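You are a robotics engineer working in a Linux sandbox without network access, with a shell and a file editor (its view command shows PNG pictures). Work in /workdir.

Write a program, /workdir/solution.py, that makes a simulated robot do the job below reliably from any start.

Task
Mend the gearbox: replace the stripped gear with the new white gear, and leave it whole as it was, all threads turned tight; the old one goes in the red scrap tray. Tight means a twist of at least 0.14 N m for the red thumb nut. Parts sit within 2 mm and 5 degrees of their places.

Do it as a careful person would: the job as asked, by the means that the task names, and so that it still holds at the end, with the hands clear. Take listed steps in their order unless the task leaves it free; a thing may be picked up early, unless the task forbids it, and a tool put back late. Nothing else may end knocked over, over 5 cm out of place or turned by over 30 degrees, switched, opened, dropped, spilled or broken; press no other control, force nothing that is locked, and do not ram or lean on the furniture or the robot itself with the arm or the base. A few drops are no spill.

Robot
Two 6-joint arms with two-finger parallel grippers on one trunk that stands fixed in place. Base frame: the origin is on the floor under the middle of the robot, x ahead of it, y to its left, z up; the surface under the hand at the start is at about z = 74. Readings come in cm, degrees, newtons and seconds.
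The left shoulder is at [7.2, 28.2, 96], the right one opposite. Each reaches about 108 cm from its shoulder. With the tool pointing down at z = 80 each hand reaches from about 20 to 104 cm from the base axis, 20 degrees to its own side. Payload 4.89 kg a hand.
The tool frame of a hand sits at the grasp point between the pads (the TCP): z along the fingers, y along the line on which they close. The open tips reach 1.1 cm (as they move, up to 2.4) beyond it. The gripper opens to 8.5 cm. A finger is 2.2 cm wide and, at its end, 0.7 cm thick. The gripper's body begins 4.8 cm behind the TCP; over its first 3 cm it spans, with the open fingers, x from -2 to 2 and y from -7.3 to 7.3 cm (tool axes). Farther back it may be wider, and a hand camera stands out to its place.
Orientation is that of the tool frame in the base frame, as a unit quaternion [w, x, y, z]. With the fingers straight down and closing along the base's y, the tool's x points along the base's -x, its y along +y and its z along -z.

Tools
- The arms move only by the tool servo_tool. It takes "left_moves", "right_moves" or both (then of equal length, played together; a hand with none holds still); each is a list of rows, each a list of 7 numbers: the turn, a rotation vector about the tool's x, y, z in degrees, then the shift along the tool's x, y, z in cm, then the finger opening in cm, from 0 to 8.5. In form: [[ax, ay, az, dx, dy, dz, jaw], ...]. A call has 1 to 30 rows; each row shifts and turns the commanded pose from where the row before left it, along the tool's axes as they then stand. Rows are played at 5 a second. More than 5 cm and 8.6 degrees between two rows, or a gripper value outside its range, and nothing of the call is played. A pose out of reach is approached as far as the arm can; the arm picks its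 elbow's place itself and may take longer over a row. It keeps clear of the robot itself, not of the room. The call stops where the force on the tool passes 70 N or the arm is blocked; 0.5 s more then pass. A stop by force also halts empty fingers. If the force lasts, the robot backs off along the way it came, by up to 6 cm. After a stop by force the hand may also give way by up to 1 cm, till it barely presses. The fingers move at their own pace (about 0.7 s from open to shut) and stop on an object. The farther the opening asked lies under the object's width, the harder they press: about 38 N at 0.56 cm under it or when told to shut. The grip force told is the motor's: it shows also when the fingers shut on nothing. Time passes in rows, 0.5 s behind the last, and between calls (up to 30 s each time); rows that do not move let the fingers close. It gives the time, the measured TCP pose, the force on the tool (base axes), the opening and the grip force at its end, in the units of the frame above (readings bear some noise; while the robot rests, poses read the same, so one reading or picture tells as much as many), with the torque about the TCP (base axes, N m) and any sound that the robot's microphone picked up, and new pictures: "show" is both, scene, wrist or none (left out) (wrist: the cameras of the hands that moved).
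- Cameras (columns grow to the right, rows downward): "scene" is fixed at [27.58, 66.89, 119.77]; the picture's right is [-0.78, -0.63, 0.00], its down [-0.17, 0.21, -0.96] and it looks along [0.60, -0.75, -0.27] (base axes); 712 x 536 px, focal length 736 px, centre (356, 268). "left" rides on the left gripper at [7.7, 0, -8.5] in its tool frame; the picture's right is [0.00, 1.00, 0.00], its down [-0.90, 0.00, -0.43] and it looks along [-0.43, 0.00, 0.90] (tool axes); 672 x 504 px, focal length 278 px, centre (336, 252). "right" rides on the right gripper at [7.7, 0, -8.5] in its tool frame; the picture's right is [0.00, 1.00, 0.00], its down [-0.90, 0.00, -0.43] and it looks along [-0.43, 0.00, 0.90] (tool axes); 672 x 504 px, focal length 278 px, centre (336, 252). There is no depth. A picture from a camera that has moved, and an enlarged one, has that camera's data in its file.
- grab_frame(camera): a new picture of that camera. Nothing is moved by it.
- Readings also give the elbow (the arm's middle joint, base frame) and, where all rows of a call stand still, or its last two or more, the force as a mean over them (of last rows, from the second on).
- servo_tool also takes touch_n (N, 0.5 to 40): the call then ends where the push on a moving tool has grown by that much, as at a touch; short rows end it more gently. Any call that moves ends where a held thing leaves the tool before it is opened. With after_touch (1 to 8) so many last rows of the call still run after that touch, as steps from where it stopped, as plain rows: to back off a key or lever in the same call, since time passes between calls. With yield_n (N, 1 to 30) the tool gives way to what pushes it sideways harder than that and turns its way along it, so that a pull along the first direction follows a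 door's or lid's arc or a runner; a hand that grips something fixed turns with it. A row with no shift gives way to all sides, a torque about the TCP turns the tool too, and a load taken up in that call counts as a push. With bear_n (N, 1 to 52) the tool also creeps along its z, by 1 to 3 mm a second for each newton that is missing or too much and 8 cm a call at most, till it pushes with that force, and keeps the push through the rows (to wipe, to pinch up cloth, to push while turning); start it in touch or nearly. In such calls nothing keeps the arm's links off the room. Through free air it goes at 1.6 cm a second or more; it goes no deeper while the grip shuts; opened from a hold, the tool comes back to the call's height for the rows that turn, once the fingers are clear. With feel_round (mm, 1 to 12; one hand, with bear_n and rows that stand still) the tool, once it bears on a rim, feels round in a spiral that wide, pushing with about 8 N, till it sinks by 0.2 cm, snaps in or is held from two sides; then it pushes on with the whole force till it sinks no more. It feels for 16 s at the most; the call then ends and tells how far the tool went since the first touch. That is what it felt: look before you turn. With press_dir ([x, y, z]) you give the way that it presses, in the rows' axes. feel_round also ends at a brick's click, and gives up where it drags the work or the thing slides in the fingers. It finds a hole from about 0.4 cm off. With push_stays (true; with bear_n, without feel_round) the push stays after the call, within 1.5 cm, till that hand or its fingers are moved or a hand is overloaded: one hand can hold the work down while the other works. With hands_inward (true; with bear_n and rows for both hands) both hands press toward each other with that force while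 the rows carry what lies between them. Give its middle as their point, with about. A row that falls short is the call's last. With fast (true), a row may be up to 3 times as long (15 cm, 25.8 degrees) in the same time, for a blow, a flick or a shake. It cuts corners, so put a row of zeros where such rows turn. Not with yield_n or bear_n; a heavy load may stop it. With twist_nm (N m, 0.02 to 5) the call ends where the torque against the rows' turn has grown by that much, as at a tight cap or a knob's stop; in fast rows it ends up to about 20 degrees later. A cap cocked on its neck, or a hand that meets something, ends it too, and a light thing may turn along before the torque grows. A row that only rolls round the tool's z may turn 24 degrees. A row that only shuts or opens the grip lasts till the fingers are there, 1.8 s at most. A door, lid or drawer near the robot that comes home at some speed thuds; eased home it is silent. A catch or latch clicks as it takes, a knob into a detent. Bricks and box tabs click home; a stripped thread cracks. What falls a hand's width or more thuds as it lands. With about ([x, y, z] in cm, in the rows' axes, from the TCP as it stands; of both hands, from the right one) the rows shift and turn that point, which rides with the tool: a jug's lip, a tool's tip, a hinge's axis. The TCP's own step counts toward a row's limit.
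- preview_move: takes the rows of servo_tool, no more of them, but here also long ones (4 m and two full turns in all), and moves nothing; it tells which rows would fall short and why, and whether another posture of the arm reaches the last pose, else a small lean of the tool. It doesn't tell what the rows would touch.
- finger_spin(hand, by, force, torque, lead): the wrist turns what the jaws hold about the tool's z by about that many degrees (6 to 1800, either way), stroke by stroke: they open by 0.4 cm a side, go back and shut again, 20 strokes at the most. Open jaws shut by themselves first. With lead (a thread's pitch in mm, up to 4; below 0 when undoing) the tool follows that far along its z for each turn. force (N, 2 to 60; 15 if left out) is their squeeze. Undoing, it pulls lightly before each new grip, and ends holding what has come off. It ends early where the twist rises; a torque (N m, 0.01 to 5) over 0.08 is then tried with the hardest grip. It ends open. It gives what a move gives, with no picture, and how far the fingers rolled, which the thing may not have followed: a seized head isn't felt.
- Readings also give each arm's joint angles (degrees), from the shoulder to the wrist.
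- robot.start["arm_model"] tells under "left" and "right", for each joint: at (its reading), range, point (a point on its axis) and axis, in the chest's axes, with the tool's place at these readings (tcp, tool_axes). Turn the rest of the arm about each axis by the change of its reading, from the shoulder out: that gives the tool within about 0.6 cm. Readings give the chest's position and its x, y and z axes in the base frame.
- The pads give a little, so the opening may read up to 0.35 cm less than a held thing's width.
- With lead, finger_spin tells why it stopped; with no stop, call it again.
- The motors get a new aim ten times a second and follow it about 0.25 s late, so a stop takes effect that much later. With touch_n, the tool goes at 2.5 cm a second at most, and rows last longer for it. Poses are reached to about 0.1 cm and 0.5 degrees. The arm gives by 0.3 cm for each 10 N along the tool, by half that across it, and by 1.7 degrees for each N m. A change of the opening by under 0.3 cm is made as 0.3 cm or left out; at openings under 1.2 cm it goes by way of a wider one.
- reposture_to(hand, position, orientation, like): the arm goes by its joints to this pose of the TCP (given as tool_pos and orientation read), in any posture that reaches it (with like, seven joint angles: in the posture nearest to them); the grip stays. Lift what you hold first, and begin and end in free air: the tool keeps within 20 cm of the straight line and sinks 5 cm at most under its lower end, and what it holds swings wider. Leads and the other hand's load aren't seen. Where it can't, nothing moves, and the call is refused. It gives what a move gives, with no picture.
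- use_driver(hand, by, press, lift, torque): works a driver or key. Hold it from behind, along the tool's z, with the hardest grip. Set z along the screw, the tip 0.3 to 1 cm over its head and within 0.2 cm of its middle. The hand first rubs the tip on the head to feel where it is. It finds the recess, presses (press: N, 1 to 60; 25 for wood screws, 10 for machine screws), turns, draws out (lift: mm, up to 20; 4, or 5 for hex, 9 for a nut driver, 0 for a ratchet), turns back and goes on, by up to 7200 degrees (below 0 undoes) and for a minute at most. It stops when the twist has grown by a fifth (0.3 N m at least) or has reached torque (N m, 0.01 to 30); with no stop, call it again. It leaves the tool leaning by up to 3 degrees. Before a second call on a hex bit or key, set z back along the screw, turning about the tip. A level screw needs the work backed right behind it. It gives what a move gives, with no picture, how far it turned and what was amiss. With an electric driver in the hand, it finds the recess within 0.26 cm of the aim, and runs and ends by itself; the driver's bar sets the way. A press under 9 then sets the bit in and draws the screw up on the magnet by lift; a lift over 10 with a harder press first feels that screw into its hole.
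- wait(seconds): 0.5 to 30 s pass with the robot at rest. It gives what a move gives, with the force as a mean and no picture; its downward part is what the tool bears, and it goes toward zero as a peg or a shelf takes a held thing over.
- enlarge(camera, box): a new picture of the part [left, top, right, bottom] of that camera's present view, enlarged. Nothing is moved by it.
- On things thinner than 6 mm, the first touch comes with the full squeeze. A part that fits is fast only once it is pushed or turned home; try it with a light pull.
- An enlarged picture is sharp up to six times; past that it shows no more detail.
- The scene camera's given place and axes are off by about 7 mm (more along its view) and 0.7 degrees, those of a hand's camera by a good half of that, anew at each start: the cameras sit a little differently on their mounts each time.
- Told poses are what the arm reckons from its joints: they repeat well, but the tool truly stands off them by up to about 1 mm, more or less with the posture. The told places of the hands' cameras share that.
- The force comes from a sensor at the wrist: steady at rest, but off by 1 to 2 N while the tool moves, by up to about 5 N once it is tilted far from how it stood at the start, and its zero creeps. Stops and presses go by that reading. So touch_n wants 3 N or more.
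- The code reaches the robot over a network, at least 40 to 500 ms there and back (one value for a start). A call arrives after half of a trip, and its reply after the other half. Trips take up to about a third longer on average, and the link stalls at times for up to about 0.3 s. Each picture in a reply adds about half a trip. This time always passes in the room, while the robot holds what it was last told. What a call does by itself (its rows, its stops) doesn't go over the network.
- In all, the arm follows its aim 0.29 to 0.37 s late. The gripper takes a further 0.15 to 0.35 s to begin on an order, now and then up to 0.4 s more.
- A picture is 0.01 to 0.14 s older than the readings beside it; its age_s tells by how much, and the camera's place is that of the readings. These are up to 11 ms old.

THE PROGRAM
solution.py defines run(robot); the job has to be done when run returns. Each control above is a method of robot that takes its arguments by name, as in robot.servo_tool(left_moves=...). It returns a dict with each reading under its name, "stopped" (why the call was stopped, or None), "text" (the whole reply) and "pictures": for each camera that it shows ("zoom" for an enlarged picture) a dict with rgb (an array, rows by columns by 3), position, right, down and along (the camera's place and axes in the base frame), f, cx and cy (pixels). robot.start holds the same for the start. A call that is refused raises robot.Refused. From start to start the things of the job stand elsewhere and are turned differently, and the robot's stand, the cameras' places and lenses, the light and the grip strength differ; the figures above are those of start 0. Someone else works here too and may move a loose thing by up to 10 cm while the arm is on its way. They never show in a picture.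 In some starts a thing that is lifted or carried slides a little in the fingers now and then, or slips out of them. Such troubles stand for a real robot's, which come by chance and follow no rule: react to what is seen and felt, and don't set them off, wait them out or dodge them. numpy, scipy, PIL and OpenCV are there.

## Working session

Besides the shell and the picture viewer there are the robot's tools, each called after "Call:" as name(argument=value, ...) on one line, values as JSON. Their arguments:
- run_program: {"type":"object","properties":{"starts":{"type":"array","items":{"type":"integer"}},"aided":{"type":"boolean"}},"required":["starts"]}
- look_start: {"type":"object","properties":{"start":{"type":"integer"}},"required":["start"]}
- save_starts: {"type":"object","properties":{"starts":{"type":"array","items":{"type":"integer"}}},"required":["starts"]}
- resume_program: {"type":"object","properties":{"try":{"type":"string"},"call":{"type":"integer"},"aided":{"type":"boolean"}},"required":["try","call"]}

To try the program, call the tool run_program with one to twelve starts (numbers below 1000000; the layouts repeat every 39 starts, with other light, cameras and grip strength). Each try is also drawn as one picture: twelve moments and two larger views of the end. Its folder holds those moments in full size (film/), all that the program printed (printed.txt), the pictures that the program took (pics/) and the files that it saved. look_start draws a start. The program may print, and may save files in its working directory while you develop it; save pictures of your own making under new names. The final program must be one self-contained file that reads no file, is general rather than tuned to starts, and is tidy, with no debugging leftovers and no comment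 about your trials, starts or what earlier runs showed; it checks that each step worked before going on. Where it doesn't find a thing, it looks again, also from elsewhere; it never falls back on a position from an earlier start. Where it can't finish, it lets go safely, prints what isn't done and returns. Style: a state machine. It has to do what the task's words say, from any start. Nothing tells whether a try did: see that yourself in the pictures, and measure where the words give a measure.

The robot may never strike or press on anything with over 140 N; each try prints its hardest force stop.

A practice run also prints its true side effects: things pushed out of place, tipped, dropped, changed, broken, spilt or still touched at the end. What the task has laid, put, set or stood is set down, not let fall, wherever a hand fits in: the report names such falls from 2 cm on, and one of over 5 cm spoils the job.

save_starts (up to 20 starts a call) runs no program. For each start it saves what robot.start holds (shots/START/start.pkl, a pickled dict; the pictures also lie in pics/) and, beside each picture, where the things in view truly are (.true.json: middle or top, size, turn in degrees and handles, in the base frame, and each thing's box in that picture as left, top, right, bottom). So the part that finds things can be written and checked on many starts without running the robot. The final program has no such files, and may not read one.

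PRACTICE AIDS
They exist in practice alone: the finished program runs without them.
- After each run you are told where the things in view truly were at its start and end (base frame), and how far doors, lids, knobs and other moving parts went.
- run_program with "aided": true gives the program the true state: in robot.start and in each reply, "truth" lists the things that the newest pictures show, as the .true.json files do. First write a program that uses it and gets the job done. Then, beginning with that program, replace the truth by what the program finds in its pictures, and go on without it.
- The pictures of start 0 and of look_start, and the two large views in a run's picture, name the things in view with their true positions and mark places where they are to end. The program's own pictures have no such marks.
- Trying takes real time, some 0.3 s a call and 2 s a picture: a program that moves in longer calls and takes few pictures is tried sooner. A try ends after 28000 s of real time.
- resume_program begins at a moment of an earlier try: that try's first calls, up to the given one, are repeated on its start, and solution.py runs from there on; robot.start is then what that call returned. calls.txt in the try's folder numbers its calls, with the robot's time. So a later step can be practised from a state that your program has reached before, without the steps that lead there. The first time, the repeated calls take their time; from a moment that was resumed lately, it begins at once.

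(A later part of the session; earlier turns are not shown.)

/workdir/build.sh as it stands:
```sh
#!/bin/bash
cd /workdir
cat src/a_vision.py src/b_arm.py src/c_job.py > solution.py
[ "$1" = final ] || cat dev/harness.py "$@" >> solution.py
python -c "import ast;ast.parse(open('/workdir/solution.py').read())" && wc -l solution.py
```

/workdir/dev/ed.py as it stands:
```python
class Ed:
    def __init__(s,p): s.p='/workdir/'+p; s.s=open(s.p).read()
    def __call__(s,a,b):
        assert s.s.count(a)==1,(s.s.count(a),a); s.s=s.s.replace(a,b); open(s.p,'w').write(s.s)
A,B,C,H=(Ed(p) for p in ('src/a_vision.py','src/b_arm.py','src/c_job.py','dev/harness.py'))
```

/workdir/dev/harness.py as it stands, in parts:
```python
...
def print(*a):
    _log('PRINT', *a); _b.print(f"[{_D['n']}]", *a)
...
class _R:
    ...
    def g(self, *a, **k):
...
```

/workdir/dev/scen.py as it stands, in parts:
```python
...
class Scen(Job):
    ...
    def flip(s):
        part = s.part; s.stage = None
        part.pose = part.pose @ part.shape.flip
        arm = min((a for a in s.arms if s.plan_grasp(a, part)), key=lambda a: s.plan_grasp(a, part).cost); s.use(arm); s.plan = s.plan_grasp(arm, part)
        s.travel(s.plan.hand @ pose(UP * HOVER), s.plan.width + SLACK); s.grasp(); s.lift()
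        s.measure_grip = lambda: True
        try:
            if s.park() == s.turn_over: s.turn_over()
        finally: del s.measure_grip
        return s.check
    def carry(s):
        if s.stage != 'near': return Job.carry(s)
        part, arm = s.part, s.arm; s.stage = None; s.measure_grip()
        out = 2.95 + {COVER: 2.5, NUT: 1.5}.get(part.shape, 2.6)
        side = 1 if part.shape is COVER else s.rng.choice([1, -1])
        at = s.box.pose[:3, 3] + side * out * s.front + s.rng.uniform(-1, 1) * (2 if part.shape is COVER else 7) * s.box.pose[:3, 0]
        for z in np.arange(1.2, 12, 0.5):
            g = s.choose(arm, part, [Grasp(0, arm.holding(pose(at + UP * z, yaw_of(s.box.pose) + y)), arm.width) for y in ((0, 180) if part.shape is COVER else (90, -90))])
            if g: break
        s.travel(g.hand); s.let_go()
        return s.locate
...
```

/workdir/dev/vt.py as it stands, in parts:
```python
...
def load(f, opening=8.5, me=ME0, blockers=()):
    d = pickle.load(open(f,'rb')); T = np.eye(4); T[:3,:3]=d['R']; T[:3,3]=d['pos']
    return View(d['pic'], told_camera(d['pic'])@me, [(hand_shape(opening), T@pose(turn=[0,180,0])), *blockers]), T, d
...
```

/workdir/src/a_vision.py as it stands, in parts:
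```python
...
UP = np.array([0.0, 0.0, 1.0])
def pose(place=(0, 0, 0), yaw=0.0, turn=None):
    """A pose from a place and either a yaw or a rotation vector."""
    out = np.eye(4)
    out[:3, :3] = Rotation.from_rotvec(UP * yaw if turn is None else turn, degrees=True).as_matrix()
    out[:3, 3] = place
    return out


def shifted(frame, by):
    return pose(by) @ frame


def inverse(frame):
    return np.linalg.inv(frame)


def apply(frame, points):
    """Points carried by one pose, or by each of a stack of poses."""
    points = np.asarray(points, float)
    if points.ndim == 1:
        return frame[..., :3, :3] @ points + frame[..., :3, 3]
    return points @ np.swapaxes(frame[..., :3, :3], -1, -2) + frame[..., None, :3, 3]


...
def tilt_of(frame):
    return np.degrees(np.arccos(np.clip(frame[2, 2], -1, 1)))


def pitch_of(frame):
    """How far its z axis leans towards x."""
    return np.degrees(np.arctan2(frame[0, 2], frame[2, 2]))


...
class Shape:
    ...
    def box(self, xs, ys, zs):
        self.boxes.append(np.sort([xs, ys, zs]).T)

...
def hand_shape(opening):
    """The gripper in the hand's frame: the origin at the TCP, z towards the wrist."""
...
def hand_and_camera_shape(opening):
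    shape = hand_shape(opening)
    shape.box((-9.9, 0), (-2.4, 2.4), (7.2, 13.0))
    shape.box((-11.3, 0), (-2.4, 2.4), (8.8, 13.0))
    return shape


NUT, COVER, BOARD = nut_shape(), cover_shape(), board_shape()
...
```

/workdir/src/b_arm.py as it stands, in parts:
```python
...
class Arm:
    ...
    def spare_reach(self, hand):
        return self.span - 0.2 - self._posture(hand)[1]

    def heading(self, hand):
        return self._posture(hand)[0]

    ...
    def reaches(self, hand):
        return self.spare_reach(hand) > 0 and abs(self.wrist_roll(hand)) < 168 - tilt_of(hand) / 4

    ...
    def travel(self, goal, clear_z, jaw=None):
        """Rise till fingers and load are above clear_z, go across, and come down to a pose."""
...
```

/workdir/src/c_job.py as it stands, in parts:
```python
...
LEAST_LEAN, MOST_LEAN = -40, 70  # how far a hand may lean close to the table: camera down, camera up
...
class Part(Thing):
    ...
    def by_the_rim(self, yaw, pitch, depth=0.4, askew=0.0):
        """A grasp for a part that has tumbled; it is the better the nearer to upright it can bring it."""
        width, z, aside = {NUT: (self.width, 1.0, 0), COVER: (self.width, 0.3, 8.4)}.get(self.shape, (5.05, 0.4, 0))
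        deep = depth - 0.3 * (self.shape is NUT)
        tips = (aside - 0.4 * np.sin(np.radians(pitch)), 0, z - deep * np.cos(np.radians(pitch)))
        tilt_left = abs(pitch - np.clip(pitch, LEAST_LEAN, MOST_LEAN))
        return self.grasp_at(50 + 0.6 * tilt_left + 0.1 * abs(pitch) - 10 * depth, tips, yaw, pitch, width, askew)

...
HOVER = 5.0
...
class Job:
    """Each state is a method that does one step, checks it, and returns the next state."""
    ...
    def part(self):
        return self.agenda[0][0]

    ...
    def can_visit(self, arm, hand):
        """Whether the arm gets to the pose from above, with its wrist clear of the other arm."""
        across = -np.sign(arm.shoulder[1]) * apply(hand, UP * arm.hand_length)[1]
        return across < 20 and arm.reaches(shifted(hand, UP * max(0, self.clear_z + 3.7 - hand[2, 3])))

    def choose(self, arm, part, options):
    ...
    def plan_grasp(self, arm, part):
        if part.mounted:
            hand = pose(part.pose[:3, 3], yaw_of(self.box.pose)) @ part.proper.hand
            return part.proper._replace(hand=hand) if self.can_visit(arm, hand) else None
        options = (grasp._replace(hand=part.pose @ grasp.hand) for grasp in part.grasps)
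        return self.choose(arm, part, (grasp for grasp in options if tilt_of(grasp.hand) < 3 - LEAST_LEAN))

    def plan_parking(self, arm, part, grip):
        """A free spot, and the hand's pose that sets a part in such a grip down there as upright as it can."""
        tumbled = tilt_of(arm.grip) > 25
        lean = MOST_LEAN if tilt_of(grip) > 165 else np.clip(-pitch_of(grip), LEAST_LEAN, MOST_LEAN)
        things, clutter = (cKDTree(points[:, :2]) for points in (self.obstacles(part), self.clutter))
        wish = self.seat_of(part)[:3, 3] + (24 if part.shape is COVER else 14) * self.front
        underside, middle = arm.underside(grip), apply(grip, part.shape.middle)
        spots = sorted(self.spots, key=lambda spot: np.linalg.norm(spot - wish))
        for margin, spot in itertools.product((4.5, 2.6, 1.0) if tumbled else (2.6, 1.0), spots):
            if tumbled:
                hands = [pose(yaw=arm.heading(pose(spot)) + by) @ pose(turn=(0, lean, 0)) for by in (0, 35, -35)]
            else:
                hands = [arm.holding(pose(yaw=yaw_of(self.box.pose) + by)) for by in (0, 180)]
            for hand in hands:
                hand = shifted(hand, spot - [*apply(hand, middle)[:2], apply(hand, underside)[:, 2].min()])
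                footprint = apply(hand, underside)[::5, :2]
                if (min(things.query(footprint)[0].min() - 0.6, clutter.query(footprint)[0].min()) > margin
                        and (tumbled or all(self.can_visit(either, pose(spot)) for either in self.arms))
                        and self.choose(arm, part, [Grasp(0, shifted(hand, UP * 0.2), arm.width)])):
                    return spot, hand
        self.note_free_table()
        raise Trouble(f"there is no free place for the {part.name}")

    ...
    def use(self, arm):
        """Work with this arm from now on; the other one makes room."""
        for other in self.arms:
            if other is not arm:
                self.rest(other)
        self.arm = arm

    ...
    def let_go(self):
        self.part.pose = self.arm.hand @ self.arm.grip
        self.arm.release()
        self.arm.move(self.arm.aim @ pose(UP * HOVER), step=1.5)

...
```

```bash
cd /workdir && sed -n 1,330p src/a_vision.py
```

```text
"""Mend the gearbox: swap its stripped gear for the new white one.

The job is a state machine (class Job). It takes off the thumb nuts, the cover and
the gears, scraps the stripped gear, builds the box up again and tightens the nuts.
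Things are found by fitting their known outlines to the edges in the hand cameras'
pictures. Lengths are in cm, angles in degrees, poses are 4 x 4 matrices.
"""
import collections
import itertools

import cv2
import numpy as np
from scipy.optimize import least_squares
from scipy.spatial import cKDTree
from scipy.spatial.transform import Rotation

# ---------------------------------------------------------------- geometry

UP = np.array([0.0, 0.0, 1.0])


def pose(place=(0, 0, 0), yaw=0.0, turn=None):
    """A pose from a place and either a yaw or a rotation vector."""
    out = np.eye(4)
    out[:3, :3] = Rotation.from_rotvec(UP * yaw if turn is None else turn, degrees=True).as_matrix()
    out[:3, 3] = place
    return out


def shifted(frame, by):
    return pose(by) @ frame


def inverse(frame):
    return np.linalg.inv(frame)


def apply(frame, points):
    """Points carried by one pose, or by each of a stack of poses."""
    points = np.asarray(points, float)
    if points.ndim == 1:
        return frame[..., :3, :3] @ points + frame[..., :3, 3]
    return points @ np.swapaxes(frame[..., :3, :3], -1, -2) + frame[..., None, :3, 3]


def unit(vectors):
    return vectors / np.maximum(np.linalg.norm(vectors, axis=-1, keepdims=True), 1e-9)


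def basis(first, second):
    """Orthonormal axes as columns: along first, along what is left of second, and across both."""
    first = unit(first)
    across = unit(np.cross(first, second))
    return np.stack([first, np.cross(across, first), across], axis=-1)


def circle(radius, z, count):
    angles = 2 * np.pi * (np.arange(count) + 0.5) / count
    return np.c_[radius * np.cos(angles), radius * np.sin(angles), np.full(count, z)]


def turn_of(frame):
    return Rotation.from_matrix(frame[:3, :3]).as_rotvec(degrees=True)


def yaw_of(frame):
    """The turn about the vertical that is left when the lean is taken out."""
    return np.degrees(np.arctan2(frame[1, 0] - frame[0, 1], frame[0, 0] + frame[1, 1]))


def tilt_of(frame):
    return np.degrees(np.arccos(np.clip(frame[2, 2], -1, 1)))


def pitch_of(frame):
    """How far its z axis leans towards x."""
    return np.degrees(np.arctan2(frame[0, 2], frame[2, 2]))


def wrap(angle):
    return (angle + 180.0) % 360.0 - 180.0


def differ(frame, other, shift, turn, any_yaw=False):
    """Whether two poses are more than a shift or a turn apart."""
    change = inverse(other) @ frame
    angle = tilt_of(change) if any_yaw else np.linalg.norm(turn_of(change))
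    return angle > turn or np.linalg.norm(change[:3, 3]) > shift


# ---------------------------------------------------------------- shapes


class Shape:
    """A thing's edges, the solids that can hide edges, and spots of known colour."""

    def __init__(self, radius=0.0, height=0.0, period=0.0):
        self.radius, self.height = radius, height
        self.period = period  # the yaw after which it looks the same; 0 if it always does
        self.round = period <= 30
        self.aspects = [(0, tilt, 0) for tilt in range(0, 181, 15)] if self.round else [(0, 0, 0)]
        self.middle = UP * height / 2
        self.flip = None  # the half turn after which it looks much the same from its other side
        self.points, self.tangents = np.zeros((0, 3)), np.zeros((0, 3))
        self.boxes, self.drums, self.rods, self.spots = [], [], [], []

    def line(self, start, end, step):
        start, end = np.array(start, float), np.array(end, float)
        count = max(1, round(np.linalg.norm(end - start) / step))
        share = (np.arange(count)[:, None] + 0.5) / count
        self.points = np.vstack([self.points, start + share * (end - start)])
        self.tangents = np.vstack([self.tangents, np.tile(unit(end - start), (count, 1))])

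    def loop(self, corners, z, step):
        for k, corner in enumerate(corners):
            self.line([*corners[k - 1], z], [*corner, z], step)

    def rectangle(self, xs, ys, z, step):
        self.loop([(xs[0], ys[0]), (xs[1], ys[0]), (xs[1], ys[1]), (xs[0], ys[1])], z, step)

    def ring(self, radius, z, count, x=0.0):
        self.points = np.vstack([self.points, circle(radius, z, count) + [x, 0, 0]])
        self.tangents = np.vstack([self.tangents, np.cross(UP, circle(1, 0, count))])

    def box(self, xs, ys, zs):
        self.boxes.append(np.sort([xs, ys, zs]).T)

    def drum(self, radius, zs, x=0.0):
        self.drums.append((x, radius, zs))

    def flanks(self, radius, zs, count, x=0.0):
        """The two edges that a drum shows from any side."""
        self.rods.append((x, radius, np.linspace(*zs, count + 2)[1:-1]))

    def rod(self, radius, zs, count, x=0.0):
        self.drum(radius, zs, x)
        self.flanks(radius, zs, count, x)

    def add(self, other, place):
        """Take in another shape that stands on the x axis."""
        x, _, z = place
        self.points = np.vstack([self.points, other.points + place])
        self.tangents = np.vstack([self.tangents, other.tangents])
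        self.boxes += [box + place for box in other.boxes]
        self.drums += [(at + x, radius, np.add(zs, z)) for at, radius, zs in other.drums]
        self.rods += [(at + x, radius, zs + z) for at, radius, zs in other.rods]

    def edges(self, eye):
        points, tangents = [self.points], [self.tangents]
        for x, radius, heights in self.rods:
            towards = np.arctan2(eye[1], eye[0] - x)
            spread = np.arccos(min(1.0, radius / max(np.hypot(eye[0] - x, eye[1]), 1e-6)))
            for angle in (towards - spread, towards + spread):
                foot = np.array([x + radius * np.cos(angle), radius * np.sin(angle), 0])
                points.append(foot + heights[:, None] * UP)
                tangents.append(np.tile(UP, (len(heights), 1)))
        return np.vstack(points), np.vstack(tangents)

    def hides(self, points, eye, skin=0.02):
        """Which of the points lie behind one of the solids, as seen from the eye."""
        rays = eye - points
        rays[np.abs(rays) < 1e-9] = 1e-9
        hidden = np.zeros(len(points), bool)
        for low, high in self.boxes:
            cuts = np.sort([(low + skin - points) / rays, (high - skin - points) / rays], axis=0)
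            hidden |= np.maximum(cuts[0].max(1), 0) < np.minimum(cuts[1].min(1), 1)
        for x, radius, zs in self.drums:
            start = points[:, :2] - [x, 0]
            a, b = (rays[:, :2] ** 2).sum(1), (rays[:, :2] * start).sum(1)
            half = np.sqrt(np.maximum(b * b - a * ((start ** 2).sum(1) - (radius - skin) ** 2), 0))
            cuts = np.sort((np.array([[zs[0] + skin], [zs[1] - skin]]) - points[:, 2]) / rays[:, 2], axis=0)
            hidden |= (np.maximum(cuts[0], (-b - half) / a).clip(0, None)
                       < np.minimum(cuts[1], (-b + half) / a).clip(None, 1))
        return hidden

    def seen_from(self, eye):
        """The edge points and tangents that it shows to an eye, less those that crowd on each other."""
        points, tangents = self.edges(eye)
        seen = np.flatnonzero(~self.hides(points, eye))
        picture = unit(points[seen] - eye) @ basis(eye - self.middle, (0.3, 0.5, 0.1))[:, 1:] * np.linalg.norm(eye)
        seen = np.sort(seen[np.unique(np.rint(picture / 0.06) @ [1, 1j], return_index=True)[1]])
        return points[seen], tangents[seen]

    def hull(self):
        """Points all over the outside: the edges, their shadows on its base and half way down."""
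        points = self.edges(np.array([0, 50.0, 50.0]))[0]
        if self.round:
            points = np.vstack([points, circle(self.radius, 0.8, 24)])
        return np.vstack([points, points * [1, 1, 0.5], points * [1, 1, 0]])

    def differs(self, frame, other, shift, turn):
        return differ(frame @ pose(self.middle), other @ pose(self.middle), shift, turn, any_yaw=self.round)

    def corners(self):
        return np.array([corner for box in self.boxes for corner in itertools.product(*box.T)])

    def distance(self, points):
        """How near the points come to the boxes."""
        return min(np.linalg.norm(points - points.clip(low, high), axis=1).min() for low, high in self.boxes)


# The gearbox's frame: the origin under the middle of the bed, x towards the motor.
STUD_X, MOTOR_X = 8.1, 5.8
SHAFT_X = {"first": 2.46, "second": -0.88, "output": -4.22}
SEAT_Z = {"first": 5.3, "second": 6.2, "output": 7.1, "cover": 8.2, "nut": 8.7}
SHAFT_TIP_Z, STUD_TIP_Z, HUB_TOP_Z = 8.9, 10.0, 10.7
COVER_HALF_LENGTH = 9.32
BOARD_THICKNESS, TRAY_FLOOR = 1.2, 0.4


def circle_of_spots(colour, radius, z, count=6):
    return [(colour, point) for point in circle(radius, z, count)]


def nut_shape():
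    shape = Shape(1.1, 1.4, period=30)
    lobe = [(-4, 1.105), (4, 1.105), (9.5, 1.04), (15, 1.02), (20.5, 1.04)]
    corners = [(r * np.cos(np.radians(30 * k + a)), r * np.sin(np.radians(30 * k + a)))
               for k in range(12) for a, r in lobe]
    shape.loop(corners, 1.4, 0.06)
    shape.loop(corners, 0.4, 0.06)
    shape.ring(0.28, 1.4, 36)
    shape.ring(0.28, 0.12, 30)
    shape.ring(0.41, 0.0, 45)
    shape.ring(0.65, 0.0, 70)
    shape.drum(1.04, (0.4, 1.4))
    shape.flanks(1.085, (0.4, 1.4), 16)
    shape.rod(0.65, (0.11, 0.45), 5)
    shape.spots = circle_of_spots("red", 0.85, 0.9, 12) + circle_of_spots("red", 0.53, 0.15, 4)
    shape.flip = pose(UP * 1.8, turn=(180, 0, 0))
    return shape


def wheel_shape(height, colour):
    shape = Shape(2.55, height)
    shape.ring(2.217, 0.8, 150)
    shape.ring(2.217, 0.0, 150)
    shape.ring(0.36, 0.0, 45)
    shape.drum(2.5, (0, 0.8))
    shape.spots = circle_of_spots(colour, 1.65, 0.5)
    shape.flip = pose(UP * 0.8, turn=(180, 0, 0))
    return shape


def gear_shape(colour):
    """A wheel with a pinion on top."""
    shape = wheel_shape(1.7, colour)
    shape.ring(0.718, 1.7, 65)
    shape.ring(0.26, 1.7, 40)
    shape.drum(0.95, (0.7, 1.7))
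    return shape


def output_gear_shape():
    """A wheel with a long hub on top."""
    shape = wheel_shape(3.6, "yellow")
    shape.ring(0.65, 3.45, 40)
    shape.ring(0.5, 3.6, 40)
    shape.rod(0.65, (0.7, 3.45), 22)
    return shape


def cover_shape():
    shape, xs, ys = Shape(9.6, 1.5, period=360), (-COVER_HALF_LENGTH, COVER_HALF_LENGTH), (-2.41, 2.41)
    for z in (0.0, 0.5):
        shape.rectangle(xs, ys, z, 0.3)
        shape.ring(0.7, z, 40, SHAFT_X["output"])
        for x in (-STUD_X, SHAFT_X["second"], SHAFT_X["first"], STUD_X):
            shape.ring(0.3, z, 20, x)
    shape.box(xs, ys, (0, 0.5))
    for side in (-1, 1):
        shape.rectangle((-2.35, 3.88), (side * 2.02, side * 2.41), 1.5, 0.4)
        shape.box((-2.4, 3.95), (side * 2.02, side * 2.45), (0.4, 1.5))
    shape.spots = [("grey", (x, y, 0.5)) for x in (0.8, -6.2, 6.2) for y in (-1.2, 1.2)]
    shape.aspects += [(roll, 0, 0) for roll in (-25, 25, -55, 55, -90, 90, -125, 125, -155, 155, 180)]
    shape.aspects += [(0, -14, 0), (0, 14, 0)]
    shape.flip = pose(UP * 0.5, turn=(180, 0, 0))
    return shape


def closed_box_shape():
    """The cover with the nuts on it and the output hub through it."""
    shape = Shape(9.6, 1.5, period=360)
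    shape.add(cover_shape(), np.zeros(3))
    shape.spots = [("red", (x, y, 1.9)) for y in (0.6, -0.6) for x in (STUD_X, -STUD_X)]
    shape.spots += [("yellow", (SHAFT_X["output"], 0, 2.3)), ("grey", (0.8, 0, 0.5))]
    for x in (-STUD_X, STUD_X):
        shape.ring(1.07, 1.9, 40, x)
        shape.drum(1.07, (0.4, 1.9), x)
    shape.rod(0.65, (0.4, 2.35), 8, SHAFT_X["output"])
    return shape


def bed_shape():
    shape = Shape(9.8, 10.0, period=360)
    shape.rectangle((-9.3, 9.3), (-2.89, 2.89), 5.0, 0.3)
    shape.box((-9.3, 9.3), (-2.89, 2.89), (0, 5.0))
    shape.ring(0.72, 6.08, 40, MOTOR_X)
    shape.drum(0.95, (5.0, 6.08), MOTOR_X)
    for x in (-STUD_X, STUD_X):
        shape.rod(0.6, (5.0, SEAT_Z["cover"]), 8, x)
        shape.ring(0.6, SEAT_Z["cover"], 30, x)
        shape.rod(0.247, (SEAT_Z["cover"], STUD_TIP_Z - 0.15), 10, x)
        shape.ring(0.15, STUD_TIP_Z, 10, x)
    for name, x in SHAFT_X.items():
        shape.ring(0.51, SEAT_Z[name], 20, x)
        shape.rod(0.25, (SEAT_Z[name], SHAFT_TIP_Z - 0.12), 6, x)
        shape.ring(0.25, SHAFT_TIP_Z - 0.12, 16, x)
        shape.ring(0.13, SHAFT_TIP_Z, 10, x)
    return shape


def board_shape():
    """The table, the board on it, the frame that holds the bed, and the board's pins and rests."""
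    shape = Shape(period=360)
    shape.box((-60, 60), (-60, 60), (-30, -BOARD_THICKNESS))
    shape.box((-36, 36), (-23, 9.05), (-30, 0))
    shape.line((-36, 9.05, 0), (36, 9.05, 0), 0.3)
    blocks = [((-10.2, 10.2), (-3.9, 3.9))] + [((x - 0.5, x + 0.5), (-9, -3)) for x in (18, 29)]
    for xs, ys in blocks + [((x - 0.3, x + 0.3), (3.7, 4.3)) for x in (-17, 16, 25)]:
        shape.box(xs, ys, (-1, 0.9))
        shape.rectangle(xs, ys, 0.9, 0.3)
    return shape


def tray_shape():
    shape = Shape(7.1, 2.2, period=180)
    for x, y, z in ((5.5, 4.5, 0.0), (5.5, 4.5, 2.2), (5.2, 4.2, 2.2), (5.2, 4.2, TRAY_FLOOR)):
        shape.rectangle((-x, x), (-y, y), z, 0.4)
    shape.box((-5.5, 5.5), (-4.5, 4.5), (0, TRAY_FLOOR))
```

```bash
cd /workdir && cat > solution.py <<'EOF'
def run(robot):
    for rows in ([[0,0,0,0,0,-1.25,3.05]]*4+[[0,0,0,0,0,0,3.05]]*2, [[0,0,0,1.5,0,-0.5,3.05]]*4+[[0,0,0,0,0,0,3.05]]*2):
        r = robot.servo_tool(left_moves=rows)
        print(r['stopped']); print(r['text'][:900])
EOF
```

```text
(no output)
```

Call:
resume_program(try="015_start89", call=110)

```text
start 89: the program ran to its end; ended at 286 s after 2 calls; force stops 0; side effects: none; picture: runs/016_start89/film.png
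truly, at the start (base frame, cm): gearbox cover middle [75.5, -6.1, 84.2], turned -90.0 degrees; white gear middle [66.1, -24.7, 75.9], turned -19.0 degrees; green gear middle [75.5, -7.0, 82.2], turned -90.0 degrees; yellow output gear middle [75.5, -10.3, 84.1], turned -90.0 degrees; red thumb nut middle [75.5, 2.0, 84.6], turned -90.0 degrees; red thumb nut middle [75.5, -14.2, 84.6], turned -90.0 degrees; stripped gear middle [75.5, -3.6, 81.3], turned -90.0 degrees; red scrap tray top [82.5, -27.5, 75.6], turned -90.0 degrees; red scrap tray middle [82.5, -27.5, 76.3], turned -90.0 degrees; gearbox bed middle [75.5, -6.1, 80.2], turned -90.0 degrees; red shop rag middle [74.7, -56.4, 75.9], its own corners [[72.0, -56.1, 74.1], [67.8, -52.6, 77.1], [68.8, -58.9, 77.4], [84.9, -64.3, 74.1]], 26% lying open
truly, at the end (base frame, cm): gearbox cover middle [75.5, -6.1, 84.2], turned -90.0 degrees; white gear middle [66.1, -24.7, 75.9], turned -19.0 degrees; green gear middle [75.5, -7.0, 82.2], turned -90.0 degrees; yellow output gear middle [75.5, -10.3, 84.1], turned -90.0 degrees; red thumb nut middle [55.5, 4.7, 75.0], turned 30.0 degrees; red thumb nut middle [75.5, -14.2, 84.6], turned -90.0 degrees; stripped gear middle [75.5, -3.6, 81.3], turned -90.0 degrees; red scrap tray top [82.5, -27.5, 75.6], turned -90.0 degrees; gearbox bed middle [75.5, -6.1, 80.2], turned -90.0 degrees; gearbox board middle [82.5, -6.0, 75.1], turned -90.0 degrees; red scrap tray middle [82.5, -27.5, 76.3], turned -90.0 degrees
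None
clock: 283.6
left_tool_pos: [57.07, 2.01, 76.52]
left_orientation: [-0.497, 0.408, 0.711, 0.286]
left_wrist_force: [1.3, -0.8, 2.2]
left_wrist_torque: [-0.14, -0.11, 0.16]
left_opening: 3.11
left_grasp_force: 0.1
left_joint angles: [34.7, 90.1, 0.0, 2.6, 24.6, 113.4, -9.0]
left_elbow: [40.5, 17.19, 95.9]
left hand out of reach, approached as far as the arm can: row 2 (row 2: joint 3 at its end (1 is at the shoulder); short by 1.3 cm and 0.0 degrees)
right_tool_pos: [41.97, -32.98, 107.97]
right_orientation: [0.002, 0.0, 1.0, 0.001]
right_wrist_force: [0.0, -0.2, 0.0]
right_wrist_torque: [0.0, -0.02, 0.0]
right_opening: 8.5
right_grasp_force: 0.1
right_joint angles: [-7.2, -20.0, 0.0, 115.5, 95.8, 89.9, -7.1]
right_elbow: [-8.29, -39.5, 135.9]
left joints allow a turn about the tool's z of: [160.0, -180.0]
chest position: [-0.01, -0.02, 96.01]
chest axes: [[1.0, 0.0, 0.0], [0.0, 1.0, 0.0]
None
clock: 285.7
left_tool_pos: [57.01, 2.21, 82.82]
left_orientation: [-0.497, 0.408, 0.711, 0.286]
left_wrist_force: [1.7, -0.6, 1.1]
left_mean force: [1.4, -0.56, 1.69]
left_wrist_torque: [-0.03, -0.04, 0.22]
left_opening: 3.11
left_grasp_force: 0.0
left_joint angles: [34.6, 83.8, 0.0, 6.5, 22.2, 113.5, -9.1]
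left_elbow: [40.4, 17.42, 100.6]
right_tool_pos: [41.98, -32.98, 107.97]
right_orientation: [0.002, 0.0, 1.0, 0.001]
right_wrist_force: [-0.3, -0.1, 0.1]
right_mean force: [-0.1, -0.26, 0.02]
right_wrist_torque: [-0.03, -0.07, -0.01]
right_opening: 8.5
right_grasp_force: 0.1
right_joint angles: [-7.1, -20.0, 0.0, 115.5, 95.8, 89.9, -7.1]
right_elbow: [-8.29, -39.5, 135.9]
left joints allow a turn about the tool's z of: [160.0, -180.0]
chest position: [-0.01, -0.02, 96.01]
chest axes: [[1.0, 0.0, 0.0], [0.0, 1.0, 0.0], [0.0, 0.0, 1.0]]
```

```bash
cd /workdir && sed -n 330,375p src/a_vision.py; python - <<'EOF'
import pickle,glob,numpy as np
s=pickle.load(open(sorted(glob.glob('/workdir/shots/*/start.pkl'))[0],'rb'))
for side in ('left','right'):
    m=s['arm_model'][side]
    for k in m: print(k, np.round(m[k],1).tolist())
EOF
ls runs/016_start89/film
```

```text
    shape.box((-5.5, 5.5), (-4.5, 4.5), (0, TRAY_FLOOR))
    for side in (-1, 1):
        shape.box((-5.5, 5.5), (side * 4.2, side * 4.5), (0, 2.2))
        shape.box((side * 5.2, side * 5.5), (-4.5, 4.5), (0, 2.2))
    shape.spots = [("red", (x, y, 1.3)) for x in (-3.8, 3.8) for y in (0, -2.8, 2.8)]
    return shape


def finger_reach(opening):
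    """How far the finger tips stand out beyond the TCP."""
    return np.sqrt(5.715 ** 2 - (opening / 2 - 0.53) ** 2) - 3.29


def hand_shape(opening):
    """The gripper in the hand's frame: the origin at the TCP, z towards the wrist."""
    shape, half, tip = Shape(), opening / 2 - 0.06, -finger_reach(opening) - 0.08
    for side in (-1, 1):
        shape.box((-1.2, 1.2), (side * half, side * (half + 0.9)), (tip, tip + 4.0))
        shape.box((-0.8, 0.8), (side * half, side * (half + 1.7)), (tip + 0.3, tip + 4.0))
        shape.box((-1.9, 1.9), (side * min(half, 2.2), side * (half + 2.8)), (tip + 3.7, 5.0))
        shape.box((-1.9, 1.9), (side * min(half, 1.5), side * (0.8 * half + 4.0)), (tip + 5.0, 5.0))
        shape.box((-1.5, 1.5), (0, side * (0.3 * half + 6.1)), (4.8, 10.0))
    shape.box((-2.2, 2.2), (-4.2, 4.2), (4.8, 7.8))
    shape.box((-3.8, 3.8), (-4.2, 4.2), (7.8, 28.0))
    return shape


def hand_and_camera_shape(opening):
    shape = hand_shape(opening)
    shape.box((-9.9, 0), (-2.4, 2.4), (7.2, 13.0))
    shape.box((-11.3, 0), (-2.4, 2.4), (8.8, 13.0))
    return shape


NUT, COVER, BOARD = nut_shape(), cover_shape(), board_shape()

# ---------------------------------------------------------------- seeing

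# name: (hue, how far from it, least and most saturation)
COLOURS = {"red": (2, 14, 0.45, 1), "green": (135, 45, 0.29, 1), "yellow": (43, 14, 0.63, 1),
           "tan": (43, 21, 0.2, 0.68), "grey": (0, 180, 0, 0.36)}
DIRECTIONS = 12


def told_camera(picture):
    camera = np.eye(4)
at [-4.8, 19.7, 0.0, 80.6, 100.3, 90.0, -4.8]
range [[-170.0, 170.0], [-95.0, 112.0], [0.0, 0.0], [2.0, 164.0], [-66.0, 273.0], [-170.0, 170.0], [-175.0, 175.0]]
point [[6.0, 42.0, 0.0], [7.2, 28.2, 0.0], [7.2, 28.2, 0.0], [20.3, 42.5, 40.0], [58.8, 45.7, 33.0], [59.8, 33.1, 33.0], [69.8, 33.9, 23.0]]
axis [[0.0, 0.0, -1.0], [-0.1, 1.0, 0.0], [0.0, 0.0, 0.0], [-0.1, 1.0, 0.0], [0.1, -1.0, 0.0], [1.0, 0.1, -0.0], [0.0, 0.0, 1.0]]
00_0s.png
01_19s.png
02_33s.png
03_53s.png
04_73s.png
05_98s.png
06_119s.png
07_147s.png
08_174s.png
09_211s.png
10_241s.png
11_286s.pngTraceback (most recent call last):
  File "<stdin>", line 5, in <module>
    return _wrapfunc(a, 'round', decimals=decimals, out=out)
    return _wrapit(obj, method, *args, **kwds)
    result = getattr(arr, method)(*args, **kwds)
numpy._core._exceptions._UFuncOutputCastingError: Cannot cast ufunc 'multiply' output from dtype('float64') to dtype('bool') with casting rule 'same_kind'
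```

View /workdir/runs/016_start89/film.png

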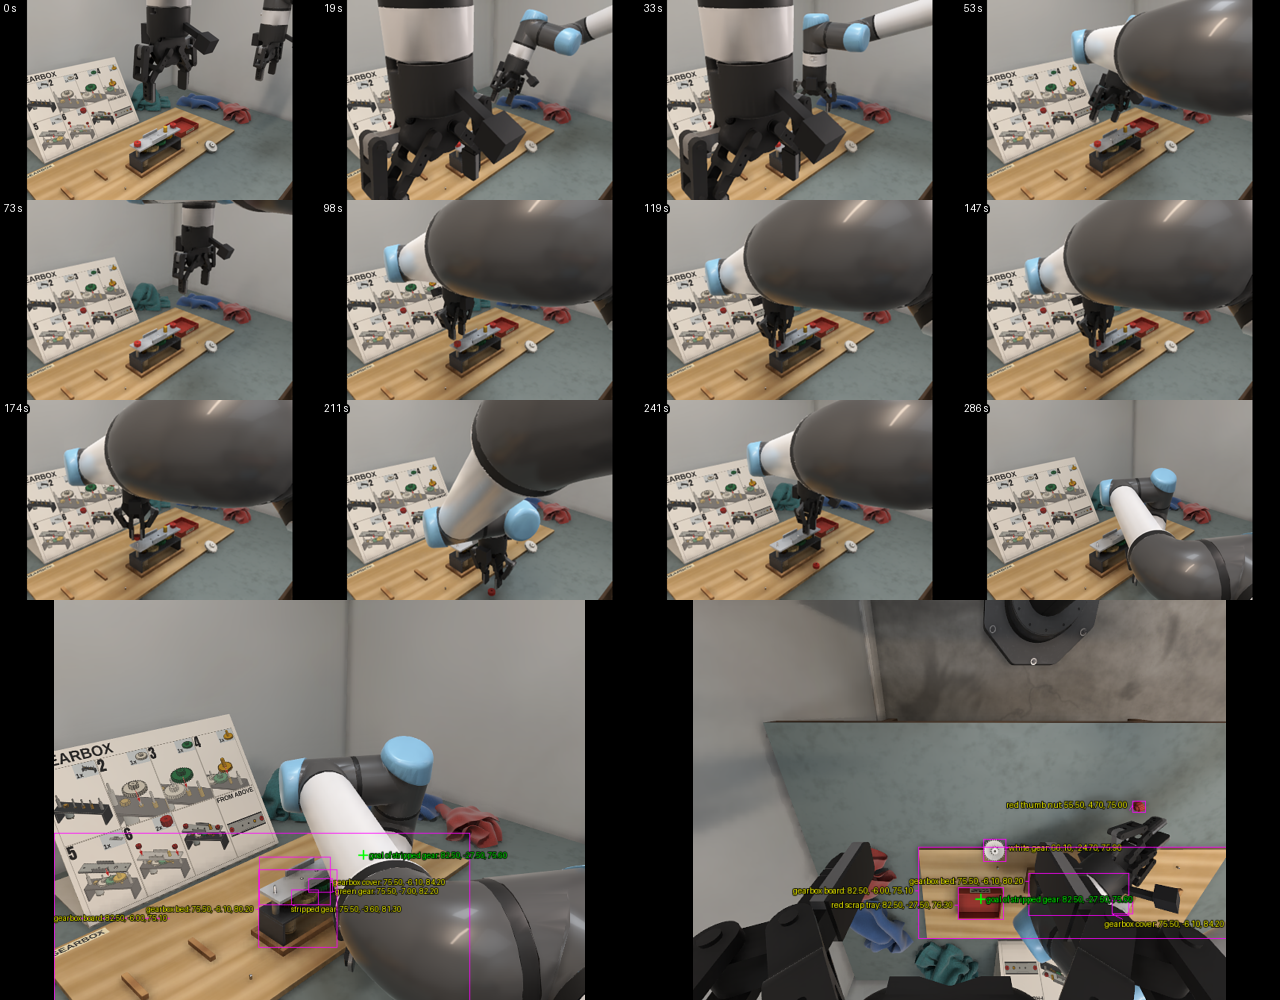

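```bash
cd /workdir && cat > solution.py <<'EOF'
import numpy as np
from scipy.spatial.transform import Rotation
def run(robot):
    def R(r):
        w,x,y,z=r['left_orientation']; return Rotation.from_quat([x,y,z,w]).as_matrix()
    def mean(n=6):
        rs=[robot.wait(seconds=0.5) for _ in range(n)]
        return np.mean([r['left_wrist_force'] for r in rs],0), np.mean([r['left_wrist_torque'] for r in rs],0), rs[-1]
    for k in range(3):
        f0,t0,r=mean()
        d=R(r).T@[0,0,-1]
        r=robot.servo_tool(left_moves=[[0,0,0,*(0.15*d),0]]*30,touch_n=10,show='both')
        f1,t1,r=mean()
        print(r['left_tool_pos'], 'tilt',np.degrees(np.arccos(-R(r)[2,2])).round(1),'dF tool',(R(r).T@(f1-f0)).round(1),'dT tool',(R(r).T@(t1-t0)).round(2), r['left_joint angles'])
        robot.servo_tool(left_moves=[[0,0,0,*(-1*d),0]]*2+[[0,-5,0,0,0,0,0]])
EOF
```

```text
(no output)
```

Call:
resume_program(try="015_start79", call=107)

```text
start 79: the program ran to its end; ended at 321 s after 42 calls; force stops 0; side effects: gb nut0 is still touched; picture: runs/017_start79/film.png
truly, at the start (base frame, cm): gearbox cover middle [80.5, 3.9, 84.2], turned -90.0 degrees; white gear middle [78.1, -22.3, 76.0], turned 55.0 degrees; green gear middle [80.5, 3.0, 82.2], turned -90.0 degrees; yellow output gear middle [80.5, -0.3, 84.1], turned -90.0 degrees; red thumb nut middle [80.5, 12.0, 84.6], turned -90.0 degrees; red thumb nut middle [80.5, -4.2, 84.6], turned -90.0 degrees; stripped gear middle [80.5, 6.4, 81.3], turned -90.0 degrees; red scrap tray top [87.5, -17.5, 75.6], turned -90.0 degrees; gearbox bed middle [80.5, 3.9, 80.2], turned -90.0 degrees
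truly, at the end (base frame, cm): white gear middle [78.1, -22.3, 76.0], turned 55.0 degrees; red thumb nut middle [63.9, 15.1, 76.9], turned 147.0 degrees; red scrap tray top [87.5, -17.5, 75.6], turned -90.0 degrees; gearbox bed middle [80.5, 3.9, 80.2], turned -90.0 degrees; gearbox board middle [87.5, 4.0, 75.1], turned -90.0 degrees; red scrap tray middle [87.5, -17.5, 76.3], turned -90.0 degrees
[65.37, 15.62, 77.31] tilt 69.5 dF tool [ 1.3 -0.4 -0.4] dT tool [-0.06 -0.13  0.03] [3.2, 72.9, 0.0, 37.2, 42.5, 66.5, 9.3]
[65.49, 15.6, 76.53] tilt 64.5 dF tool [ 3.5 -0.5 -1.3] dT tool [-0.09 -0.32  0.05] [3.4, 69.6, 0.0, 42.9, 50.4, 67.2, 11.7]
[65.55, 15.71, 76.18] tilt 60.3 dF tool [ 0.8 -0.1 -0.5] dT tool [-0.05 -0.05 -0.03] [3.6, 66.6, 0.0, 47.9, 56.9, 67.8, 13.4]
```

```bash
cd /workdir && python - <<'EOF'
exec(open('/workdir/dev/ed.py').read())
A('''def hand_and_camera_shape(opening):
    shape = hand_shape(opening)
''','''def hand_and_camera_shape(opening):
    shape = hand_shape(opening)
    shape.box((-5.4, 5.4), (-5.4, 5.4), (7.6, 34.0))
''')
C('''        """Whether the arm gets to the pose from above, with its wrist clear of the other arm."""
        across = -np.sign(arm.shoulder[1]) * apply(hand, UP * arm.hand_length)[1]
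        return across < 20 and arm.reaches(shifted(hand, UP * max(0, self.clear_z + 3.7 - hand[2, 3])))
''','''        """Whether the arm gets to the pose from above, leaning neither at the other arm nor out behind the board."""
        wrist, hover = apply(hand, UP * arm.hand_length), hand @ pose(UP * HOVER)
        behind = (self.box.pose[:3, 3] - [wrist, hand[:3, 3]]) @ self.front
        way = [hand, hover, shifted(hover, UP * max(0, self.clear_z + 3.7 - hover[2, 3]))]
        return (np.sign(arm.shoulder[1]) * wrist[1] > -20 and behind[0] < max(9, behind[1]) + 1
                and all(arm.reaches(frame) for frame in way))
''')
C('''                hands = [pose(yaw=arm.heading(pose(spot)) + by) @ pose(turn=(0, lean, 0)) for by in (0, 35, -35)]
''','''                hands = [pose(yaw=arm.heading(pose(spot)) + by) @ pose(turn=(0, min(lean, most), 0))
                         for most in (MOST_LEAN, MOST_LEAN - 6) for by in (0, 35, -35)]
''')
B('''        return self.spare_reach(hand) > 0 and abs''','''        return self.spare_reach(hand) > tilt_of(hand) / 40 and abs''')
s=open('dev/scen.py').read()
s=s.replace("""        part.pose = part.pose @ part.shape.flip
""","""        part.pose = part.pose @ part.shape.flip; keep = part.grasps
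        if part.shape is COVER: part.grasps = [part.by_the_rim(y, p, d) for p, d in ((140, -0.5), (140, -0.75), (150, -0.5), (160, -0.3)) for y in (0, 180)]
        elif part.shape is not NUT: part.grasps = [part.by_the_rim(y, p, d) for p, d in ((140, -0.3), (140, -0.6), (150, -0.4)) for y in range(0, 360, 20)]
""")
s=s.replace("s.use(arm); s.plan = s.plan_grasp(arm, part)\n","s.use(arm); s.plan = s.plan_grasp(arm, part); part.grasps = keep\n")
s=s.replace("""        s.travel(g.hand); s.let_go()""","""        if not g: return Job.carry(s)
        s.travel(g.hand); s.let_go()""")
open('dev/scen.py','w').write(s)
EOF
cat dev/t5.py | head -60; ls runs/015_start79/s02[56]*
```

```text
# wide search rank + grasp feasibility on the drop data
src=open('/workdir/dev/t4.py').read(); exec(src[:src.index("if __name")])
def wide(f):
    v,d,part,T=setup(f); c=np.array(T['centre']); t0=time.time(); G=[]
    part.pose=None
    j.arm.view=lambda *a,**k: v
    j.recognise=lambda thing,g: G.append(g)
    j.look_around(part)
    e=[np.linalg.norm(v.project(apply(g,part.shape.middle))-v.project(c))/v.scale(c) for g in G]
    rank=next((k for k,x in enumerate(e) if x<0.8+0.2*part.shape.radius),-1)
    im=v.rgb.copy()
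    for k,g in enumerate(G[:6]):
        p,t=v.facing(part.shape,g); px=v.project(apply(g,p))
        for q in px: cv2.circle(im,(int(q[0]*16),int(q[1]*16)),5,(0,255,255),-1,cv2.LINE_AA,4)
        cv2.putText(im,str(k),tuple(int(x) for x in px.max(0)),0,0.6,(255,0,255),2)
    cv2.drawMarker(im,tuple(int(x) for x in v.project(c)),(0,0,255),0,14,2); cv2.putText(im,f[23:-4]+part.name[:5],(5,490),0,0.8,(255,255,255),2)
    return (f[23:-4],part.name[:5],rank,int(v.shows(c[None])[0]),round(T['tilt']),round(time.time()-t0)),im
def plan(r):
    f,F,txt=r; d=pickle.load(open(f,'rb')); restore(d); part=j.parts[d['part']]; part.pose=F; t0=time.time(); out=[]
    for a in j.arms:
        g=j.plan_grasp(a,part); out.append('none' if g is None else f"c{g.cost:.0f} w{g.width} lean{tilt_of(g.hand):.0f} p{tilt_of(inverse(F)@g.hand):.0f}")
    return f"{f[14:-7]} {part.name[:5]} {apply(inverse(j.box.pose)@F,part.shape.middle).round(1)} t{tilt_of(F):.0f} "+' | '.join(out)+f' {time.time()-t0:.0f}s'
if __name__=='__main__':
    res=[r for r in pickle.load(open('/tmp/t4.pkl','rb')) if r[2][:2]=='ok']
    with Pool(2) as P:
        if sys.argv[1]=='wide':
            out=P.map(wide,[r[0][:-5]+'w.pkl' for r in res][::int(sys.argv[2])],1); print(np.bincount([o[0][2]+1 for o in out]),max(o[0][5] for o in out))
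            bad=sorted((o for o in out if not 0<=o[0][2]<3),key=lambda o:o[0][2]); print(*[o[0] for o in bad])
            sheet([o[1] for o in bad[:9]] or [out[0][1]],3)
        else: open('/tmp/t5.txt','w').write('\n'.join(P.map(plan,list({r[0][:-7]:r for r in res}.values()),1))+'\n')
runs/015_start79/s0252_grasp.pkl
runs/015_start79/s0255_lift.pkl
runs/015_start79/s0257_carry.pkl
runs/015_start79/s0258_park.pkl
runs/015_start79/s0265_check.pkl
```

```bash
cd /workdir && export OMP_NUM_THREADS=1 OPENBLAS_NUM_THREADS=1 && ./build.sh dev/scen.py && cat > dev/t7.py <<'EOF'
# offline: parking plans for tumbled grips from saved states
import pickle,glob,time,sys
from multiprocessing import Pool
exec(''.join(open(f'/workdir/src/{n}.py').read() for n in ('a_vision','b_arm','c_job')))
class Rb: start=pickle.load(open(sorted(glob.glob('/workdir/shots/*/start.pkl'))[0],'rb'))
j=Job(Rb())
def restore(d):
    things=[j.box,j.tray,*j.parts]
    for t,v in zip(things,d['things']): vars(t).update(v)
    for a,v in zip(j.arms,d['arms']): vars(a).update(v); a.load=None
    vars(j).update(d['job']); j.agenda=[(things[i],x) for i,x in d['agenda']]
j.note_free_table=lambda: None
def one(run):
    restore(pickle.load(open(sorted(glob.glob(run+'/s*_check.pkl'))[-1],'rb'))); out=[run[-8:]+str(j.box.pose[:2,3].round())]
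    for part in (j.parts[0],j.parts[3],j.parts[2]):
        row=part.name[:6]
        for arm in j.arms:
            j.arm=arm
            for pitch in (180,140,50,-40) if part.shape.round else (140,):
                g=part.by_the_rim(0,pitch); arm.load,arm.grip,arm.width,arm.opening=part,inverse(g.hand),g.width,g.width; j.agenda=[(part,'table')]; t0=time.time()
                try:
                    spot,hand=j.plan_parking(arm,part,arm.grip if part.shape.round else inverse(part.by_the_rim(0,0).hand)); p=apply(inverse(j.box.pose),spot)
                    row+=f' {arm.side[0]}{pitch}:L{tilt_of(hand):.0f}@{p[0]:.0f},{p[1]:.0f}/{time.time()-t0:.0f}s'
                except Trouble: row+=f' {arm.side[0]}{pitch}:NONE/{time.time()-t0:.0f}s'
                arm.load=None
        out.append(row)
    part=j.parts[2]; part.pose=part.pose@part.shape.flip; keep=part.grasps
    part.grasps=[part.by_the_rim(y, p, d) for p, d in ((140, -0.5), (140, -0.75), (150, -0.5), (160, -0.3)) for y in (0, 180)]
    out.append(str([(g and round(g.cost)) for g in (j.plan_grasp(a,part) for a in j.arms)])); part.grasps=keep
    return '\n'.join(out)
if __name__=='__main__':
    with Pool(2) as P: print(*P.map(one,sys.argv[1:],1),sep='\n')
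EOF
python dev/t7.py runs/015_start{79,80,85,89}
```

```text
1727 solution.py
_start79[81.  4.]
thumb  r180:L64@-17,22/2s r140:L64@-17,22/2s r50:L50@-17,19/2s r-40:L40@10,15/0s l180:L64@17,22/1s l140:L64@17,22/1s l50:L50@11,15/0s l-40:L40@10,15/0s
yellow r180:L64@-18,22/1s r140:L64@-18,22/1s r50:L50@-18,18/1s r-40:L40@-18,18/1s l180:L64@17,20/3s l140:L64@17,17/2s l50:L50@17,18/2s l-40:L40@-17,20/1s
cover r140:L0@-2,27/0s l140:L0@2,25/0s
[124, 123]
_start80[70.  4.]
thumb  r180:L64@-15,22/3s r140:L64@-15,22/3s r50:L50@-14,17/2s r-40:L40@8,16/0s l180:L64@19,22/1s l140:L64@19,22/1s l50:L50@11,15/0s l-40:L40@8,16/0s
yellow r180:L64@-16,19/1s r140:L64@-16,19/1s r50:L50@-15,16/1s r-40:L40@-15,16/1s l180:L64@17,17/3s l140:L64@17,17/3s l50:L50@-17,25/2s l-40:L40@-15,17/1s
cover r140:L0@5,27/0s l140:L0@-4,27/0s
[None, None]
_start85[85.  4.]
thumb  r180:L64@-17,26/3s r140:L64@-17,26/3s r50:L50@-17,20/3s r-40:L40@10,15/0s l180:L64@17,22/1s l140:L64@17,22/1s l50:L50@14,16/0s l-40:L40@10,15/0s
yellow r180:L64@-18,26/2s r140:L64@-18,26/2s r50:L50@-18,21/2s r-40:L40@-18,21/2s l180:L64@18,27/4s l140:L64@18,27/3s l50:L50@17,27/3s l-40:L40@-17,22/2s
cover r140:L0@0,26/0s l140:L0@0,26/0s
[None, 126]
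_start89[76. -6.]
thumb  r180:L64@-16,27/3s r140:L64@-16,27/3s r50:L50@17,27/2s r-40:L40@10,15/0s l180:L64@16,23/1s l140:L64@16,23/1s l50:L50@13,15/0s l-40:L40@10,15/0s
yellow r180:L64@-19,20/2s r140:L64@-19,20/2s r50:L50@-17,20/1s r-40:L40@-17,20/1s l180:L64@17,19/3s l140:L64@17,18/3s l50:L50@17,17/3s l-40:L40@-17,20/1s
cover r140:L0@-5,26/1s l140:L0@-2,26/0s
[None, None]
```

```bash
cd /workdir && export OMP_NUM_THREADS=1 OPENBLAS_NUM_THREADS=1 && python - <<'EOF'
exec(open('/workdir/dev/ed.py').read())
C('''                hands = [pose(yaw=arm.heading(pose(spot)) + by) @ pose(turn=(0, min(lean, most), 0))
                         for most in (MOST_LEAN, MOST_LEAN - 6) for by in (0, 35, -35)]
''','''                hands = [pose(yaw=arm.heading(pose(spot)) + by) @ pose(turn=(0, lean, 0)) for by in (0, 35, -35)]
''')
C('''        lean = MOST_LEAN if tilt_of(grip) > 165 else np.clip(-pitch_of(grip), LEAST_LEAN, MOST_LEAN)
''','''        most = MOST_LEAN - 6 * (part.shape is NUT)  # a nut is so low that the wrist would touch the table
        lean = most if tilt_of(grip) > 165 else np.clip(-pitch_of(grip), LEAST_LEAN, most)
''')
s=open('dev/scen.py').read()
s=s.replace("((140, -0.5), (140, -0.75), (150, -0.5), (160, -0.3))","((140, -0.5), (140, -0.75), (140, -0.9), (140, -1.05), (150, -0.7), (160, -0.5))")
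s=s.replace("""        arm = min((a""","""        if not any(s.plan_grasp(a, part) for a in s.arms): part.grasps = keep; print('no stage'); return s.check
        arm = min((a""")
open('dev/scen.py','w').write(s)
s=open('dev/t7.py').read()
s=s.replace("((140, -0.5), (140, -0.75), (150, -0.5), (160, -0.3))","((140, -0.5), (140, -0.75), (140, -0.9), (140, -1.05), (150, -0.7), (160, -0.5))")
open('dev/t7.py','w').write(s)
EOF
python dev/t7.py runs/015_start{79,80,85,89} | grep -v thumb; ./build.sh dev/scen.py
```

```text
_start79[81.  4.]
yellow r180:L70@-18,24/1s r140:L70@-18,24/1s r50:L50@-18,18/1s r-40:L40@-18,18/1s l180:L70@18,23/2s l140:L70@18,23/2s l50:L50@17,18/1s l-40:L40@-17,20/1s
cover r140:L0@-2,27/0s l140:L0@2,25/0s
[117, 119]
_start80[70.  4.]
yellow r180:L70@-17,24/1s r140:L70@-17,24/1s r50:L50@-15,16/0s r-40:L40@-15,16/0s l180:L70@20,23/2s l140:L70@20,23/2s l50:L50@-17,25/1s l-40:L40@-15,17/0s
cover r140:L0@5,27/0s l140:L0@-4,27/0s
[118, 117]
_start85[85.  4.]
yellow r180:L70@-19,26/1s r140:L70@-19,26/1s r50:L50@-18,21/1s r-40:L40@-18,21/1s l180:L70@19,27/2s l140:L70@19,27/2s l50:L50@17,27/2s l-40:L40@-17,22/1s
cover r140:L0@0,26/0s l140:L0@0,26/0s
[117, 118]
_start89[76. -6.]
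yellow r180:L70@-18,26/1s r140:L70@-18,26/1s r50:L50@-17,20/1s r-40:L40@-17,20/1s l180:L70@18,24/2s l140:L70@18,24/2s l50:L50@17,17/1s l-40:L40@-17,20/1s
cover r140:L0@-5,26/0s l140:L0@-2,26/0s
[117, 118]
1728 solution.py
```

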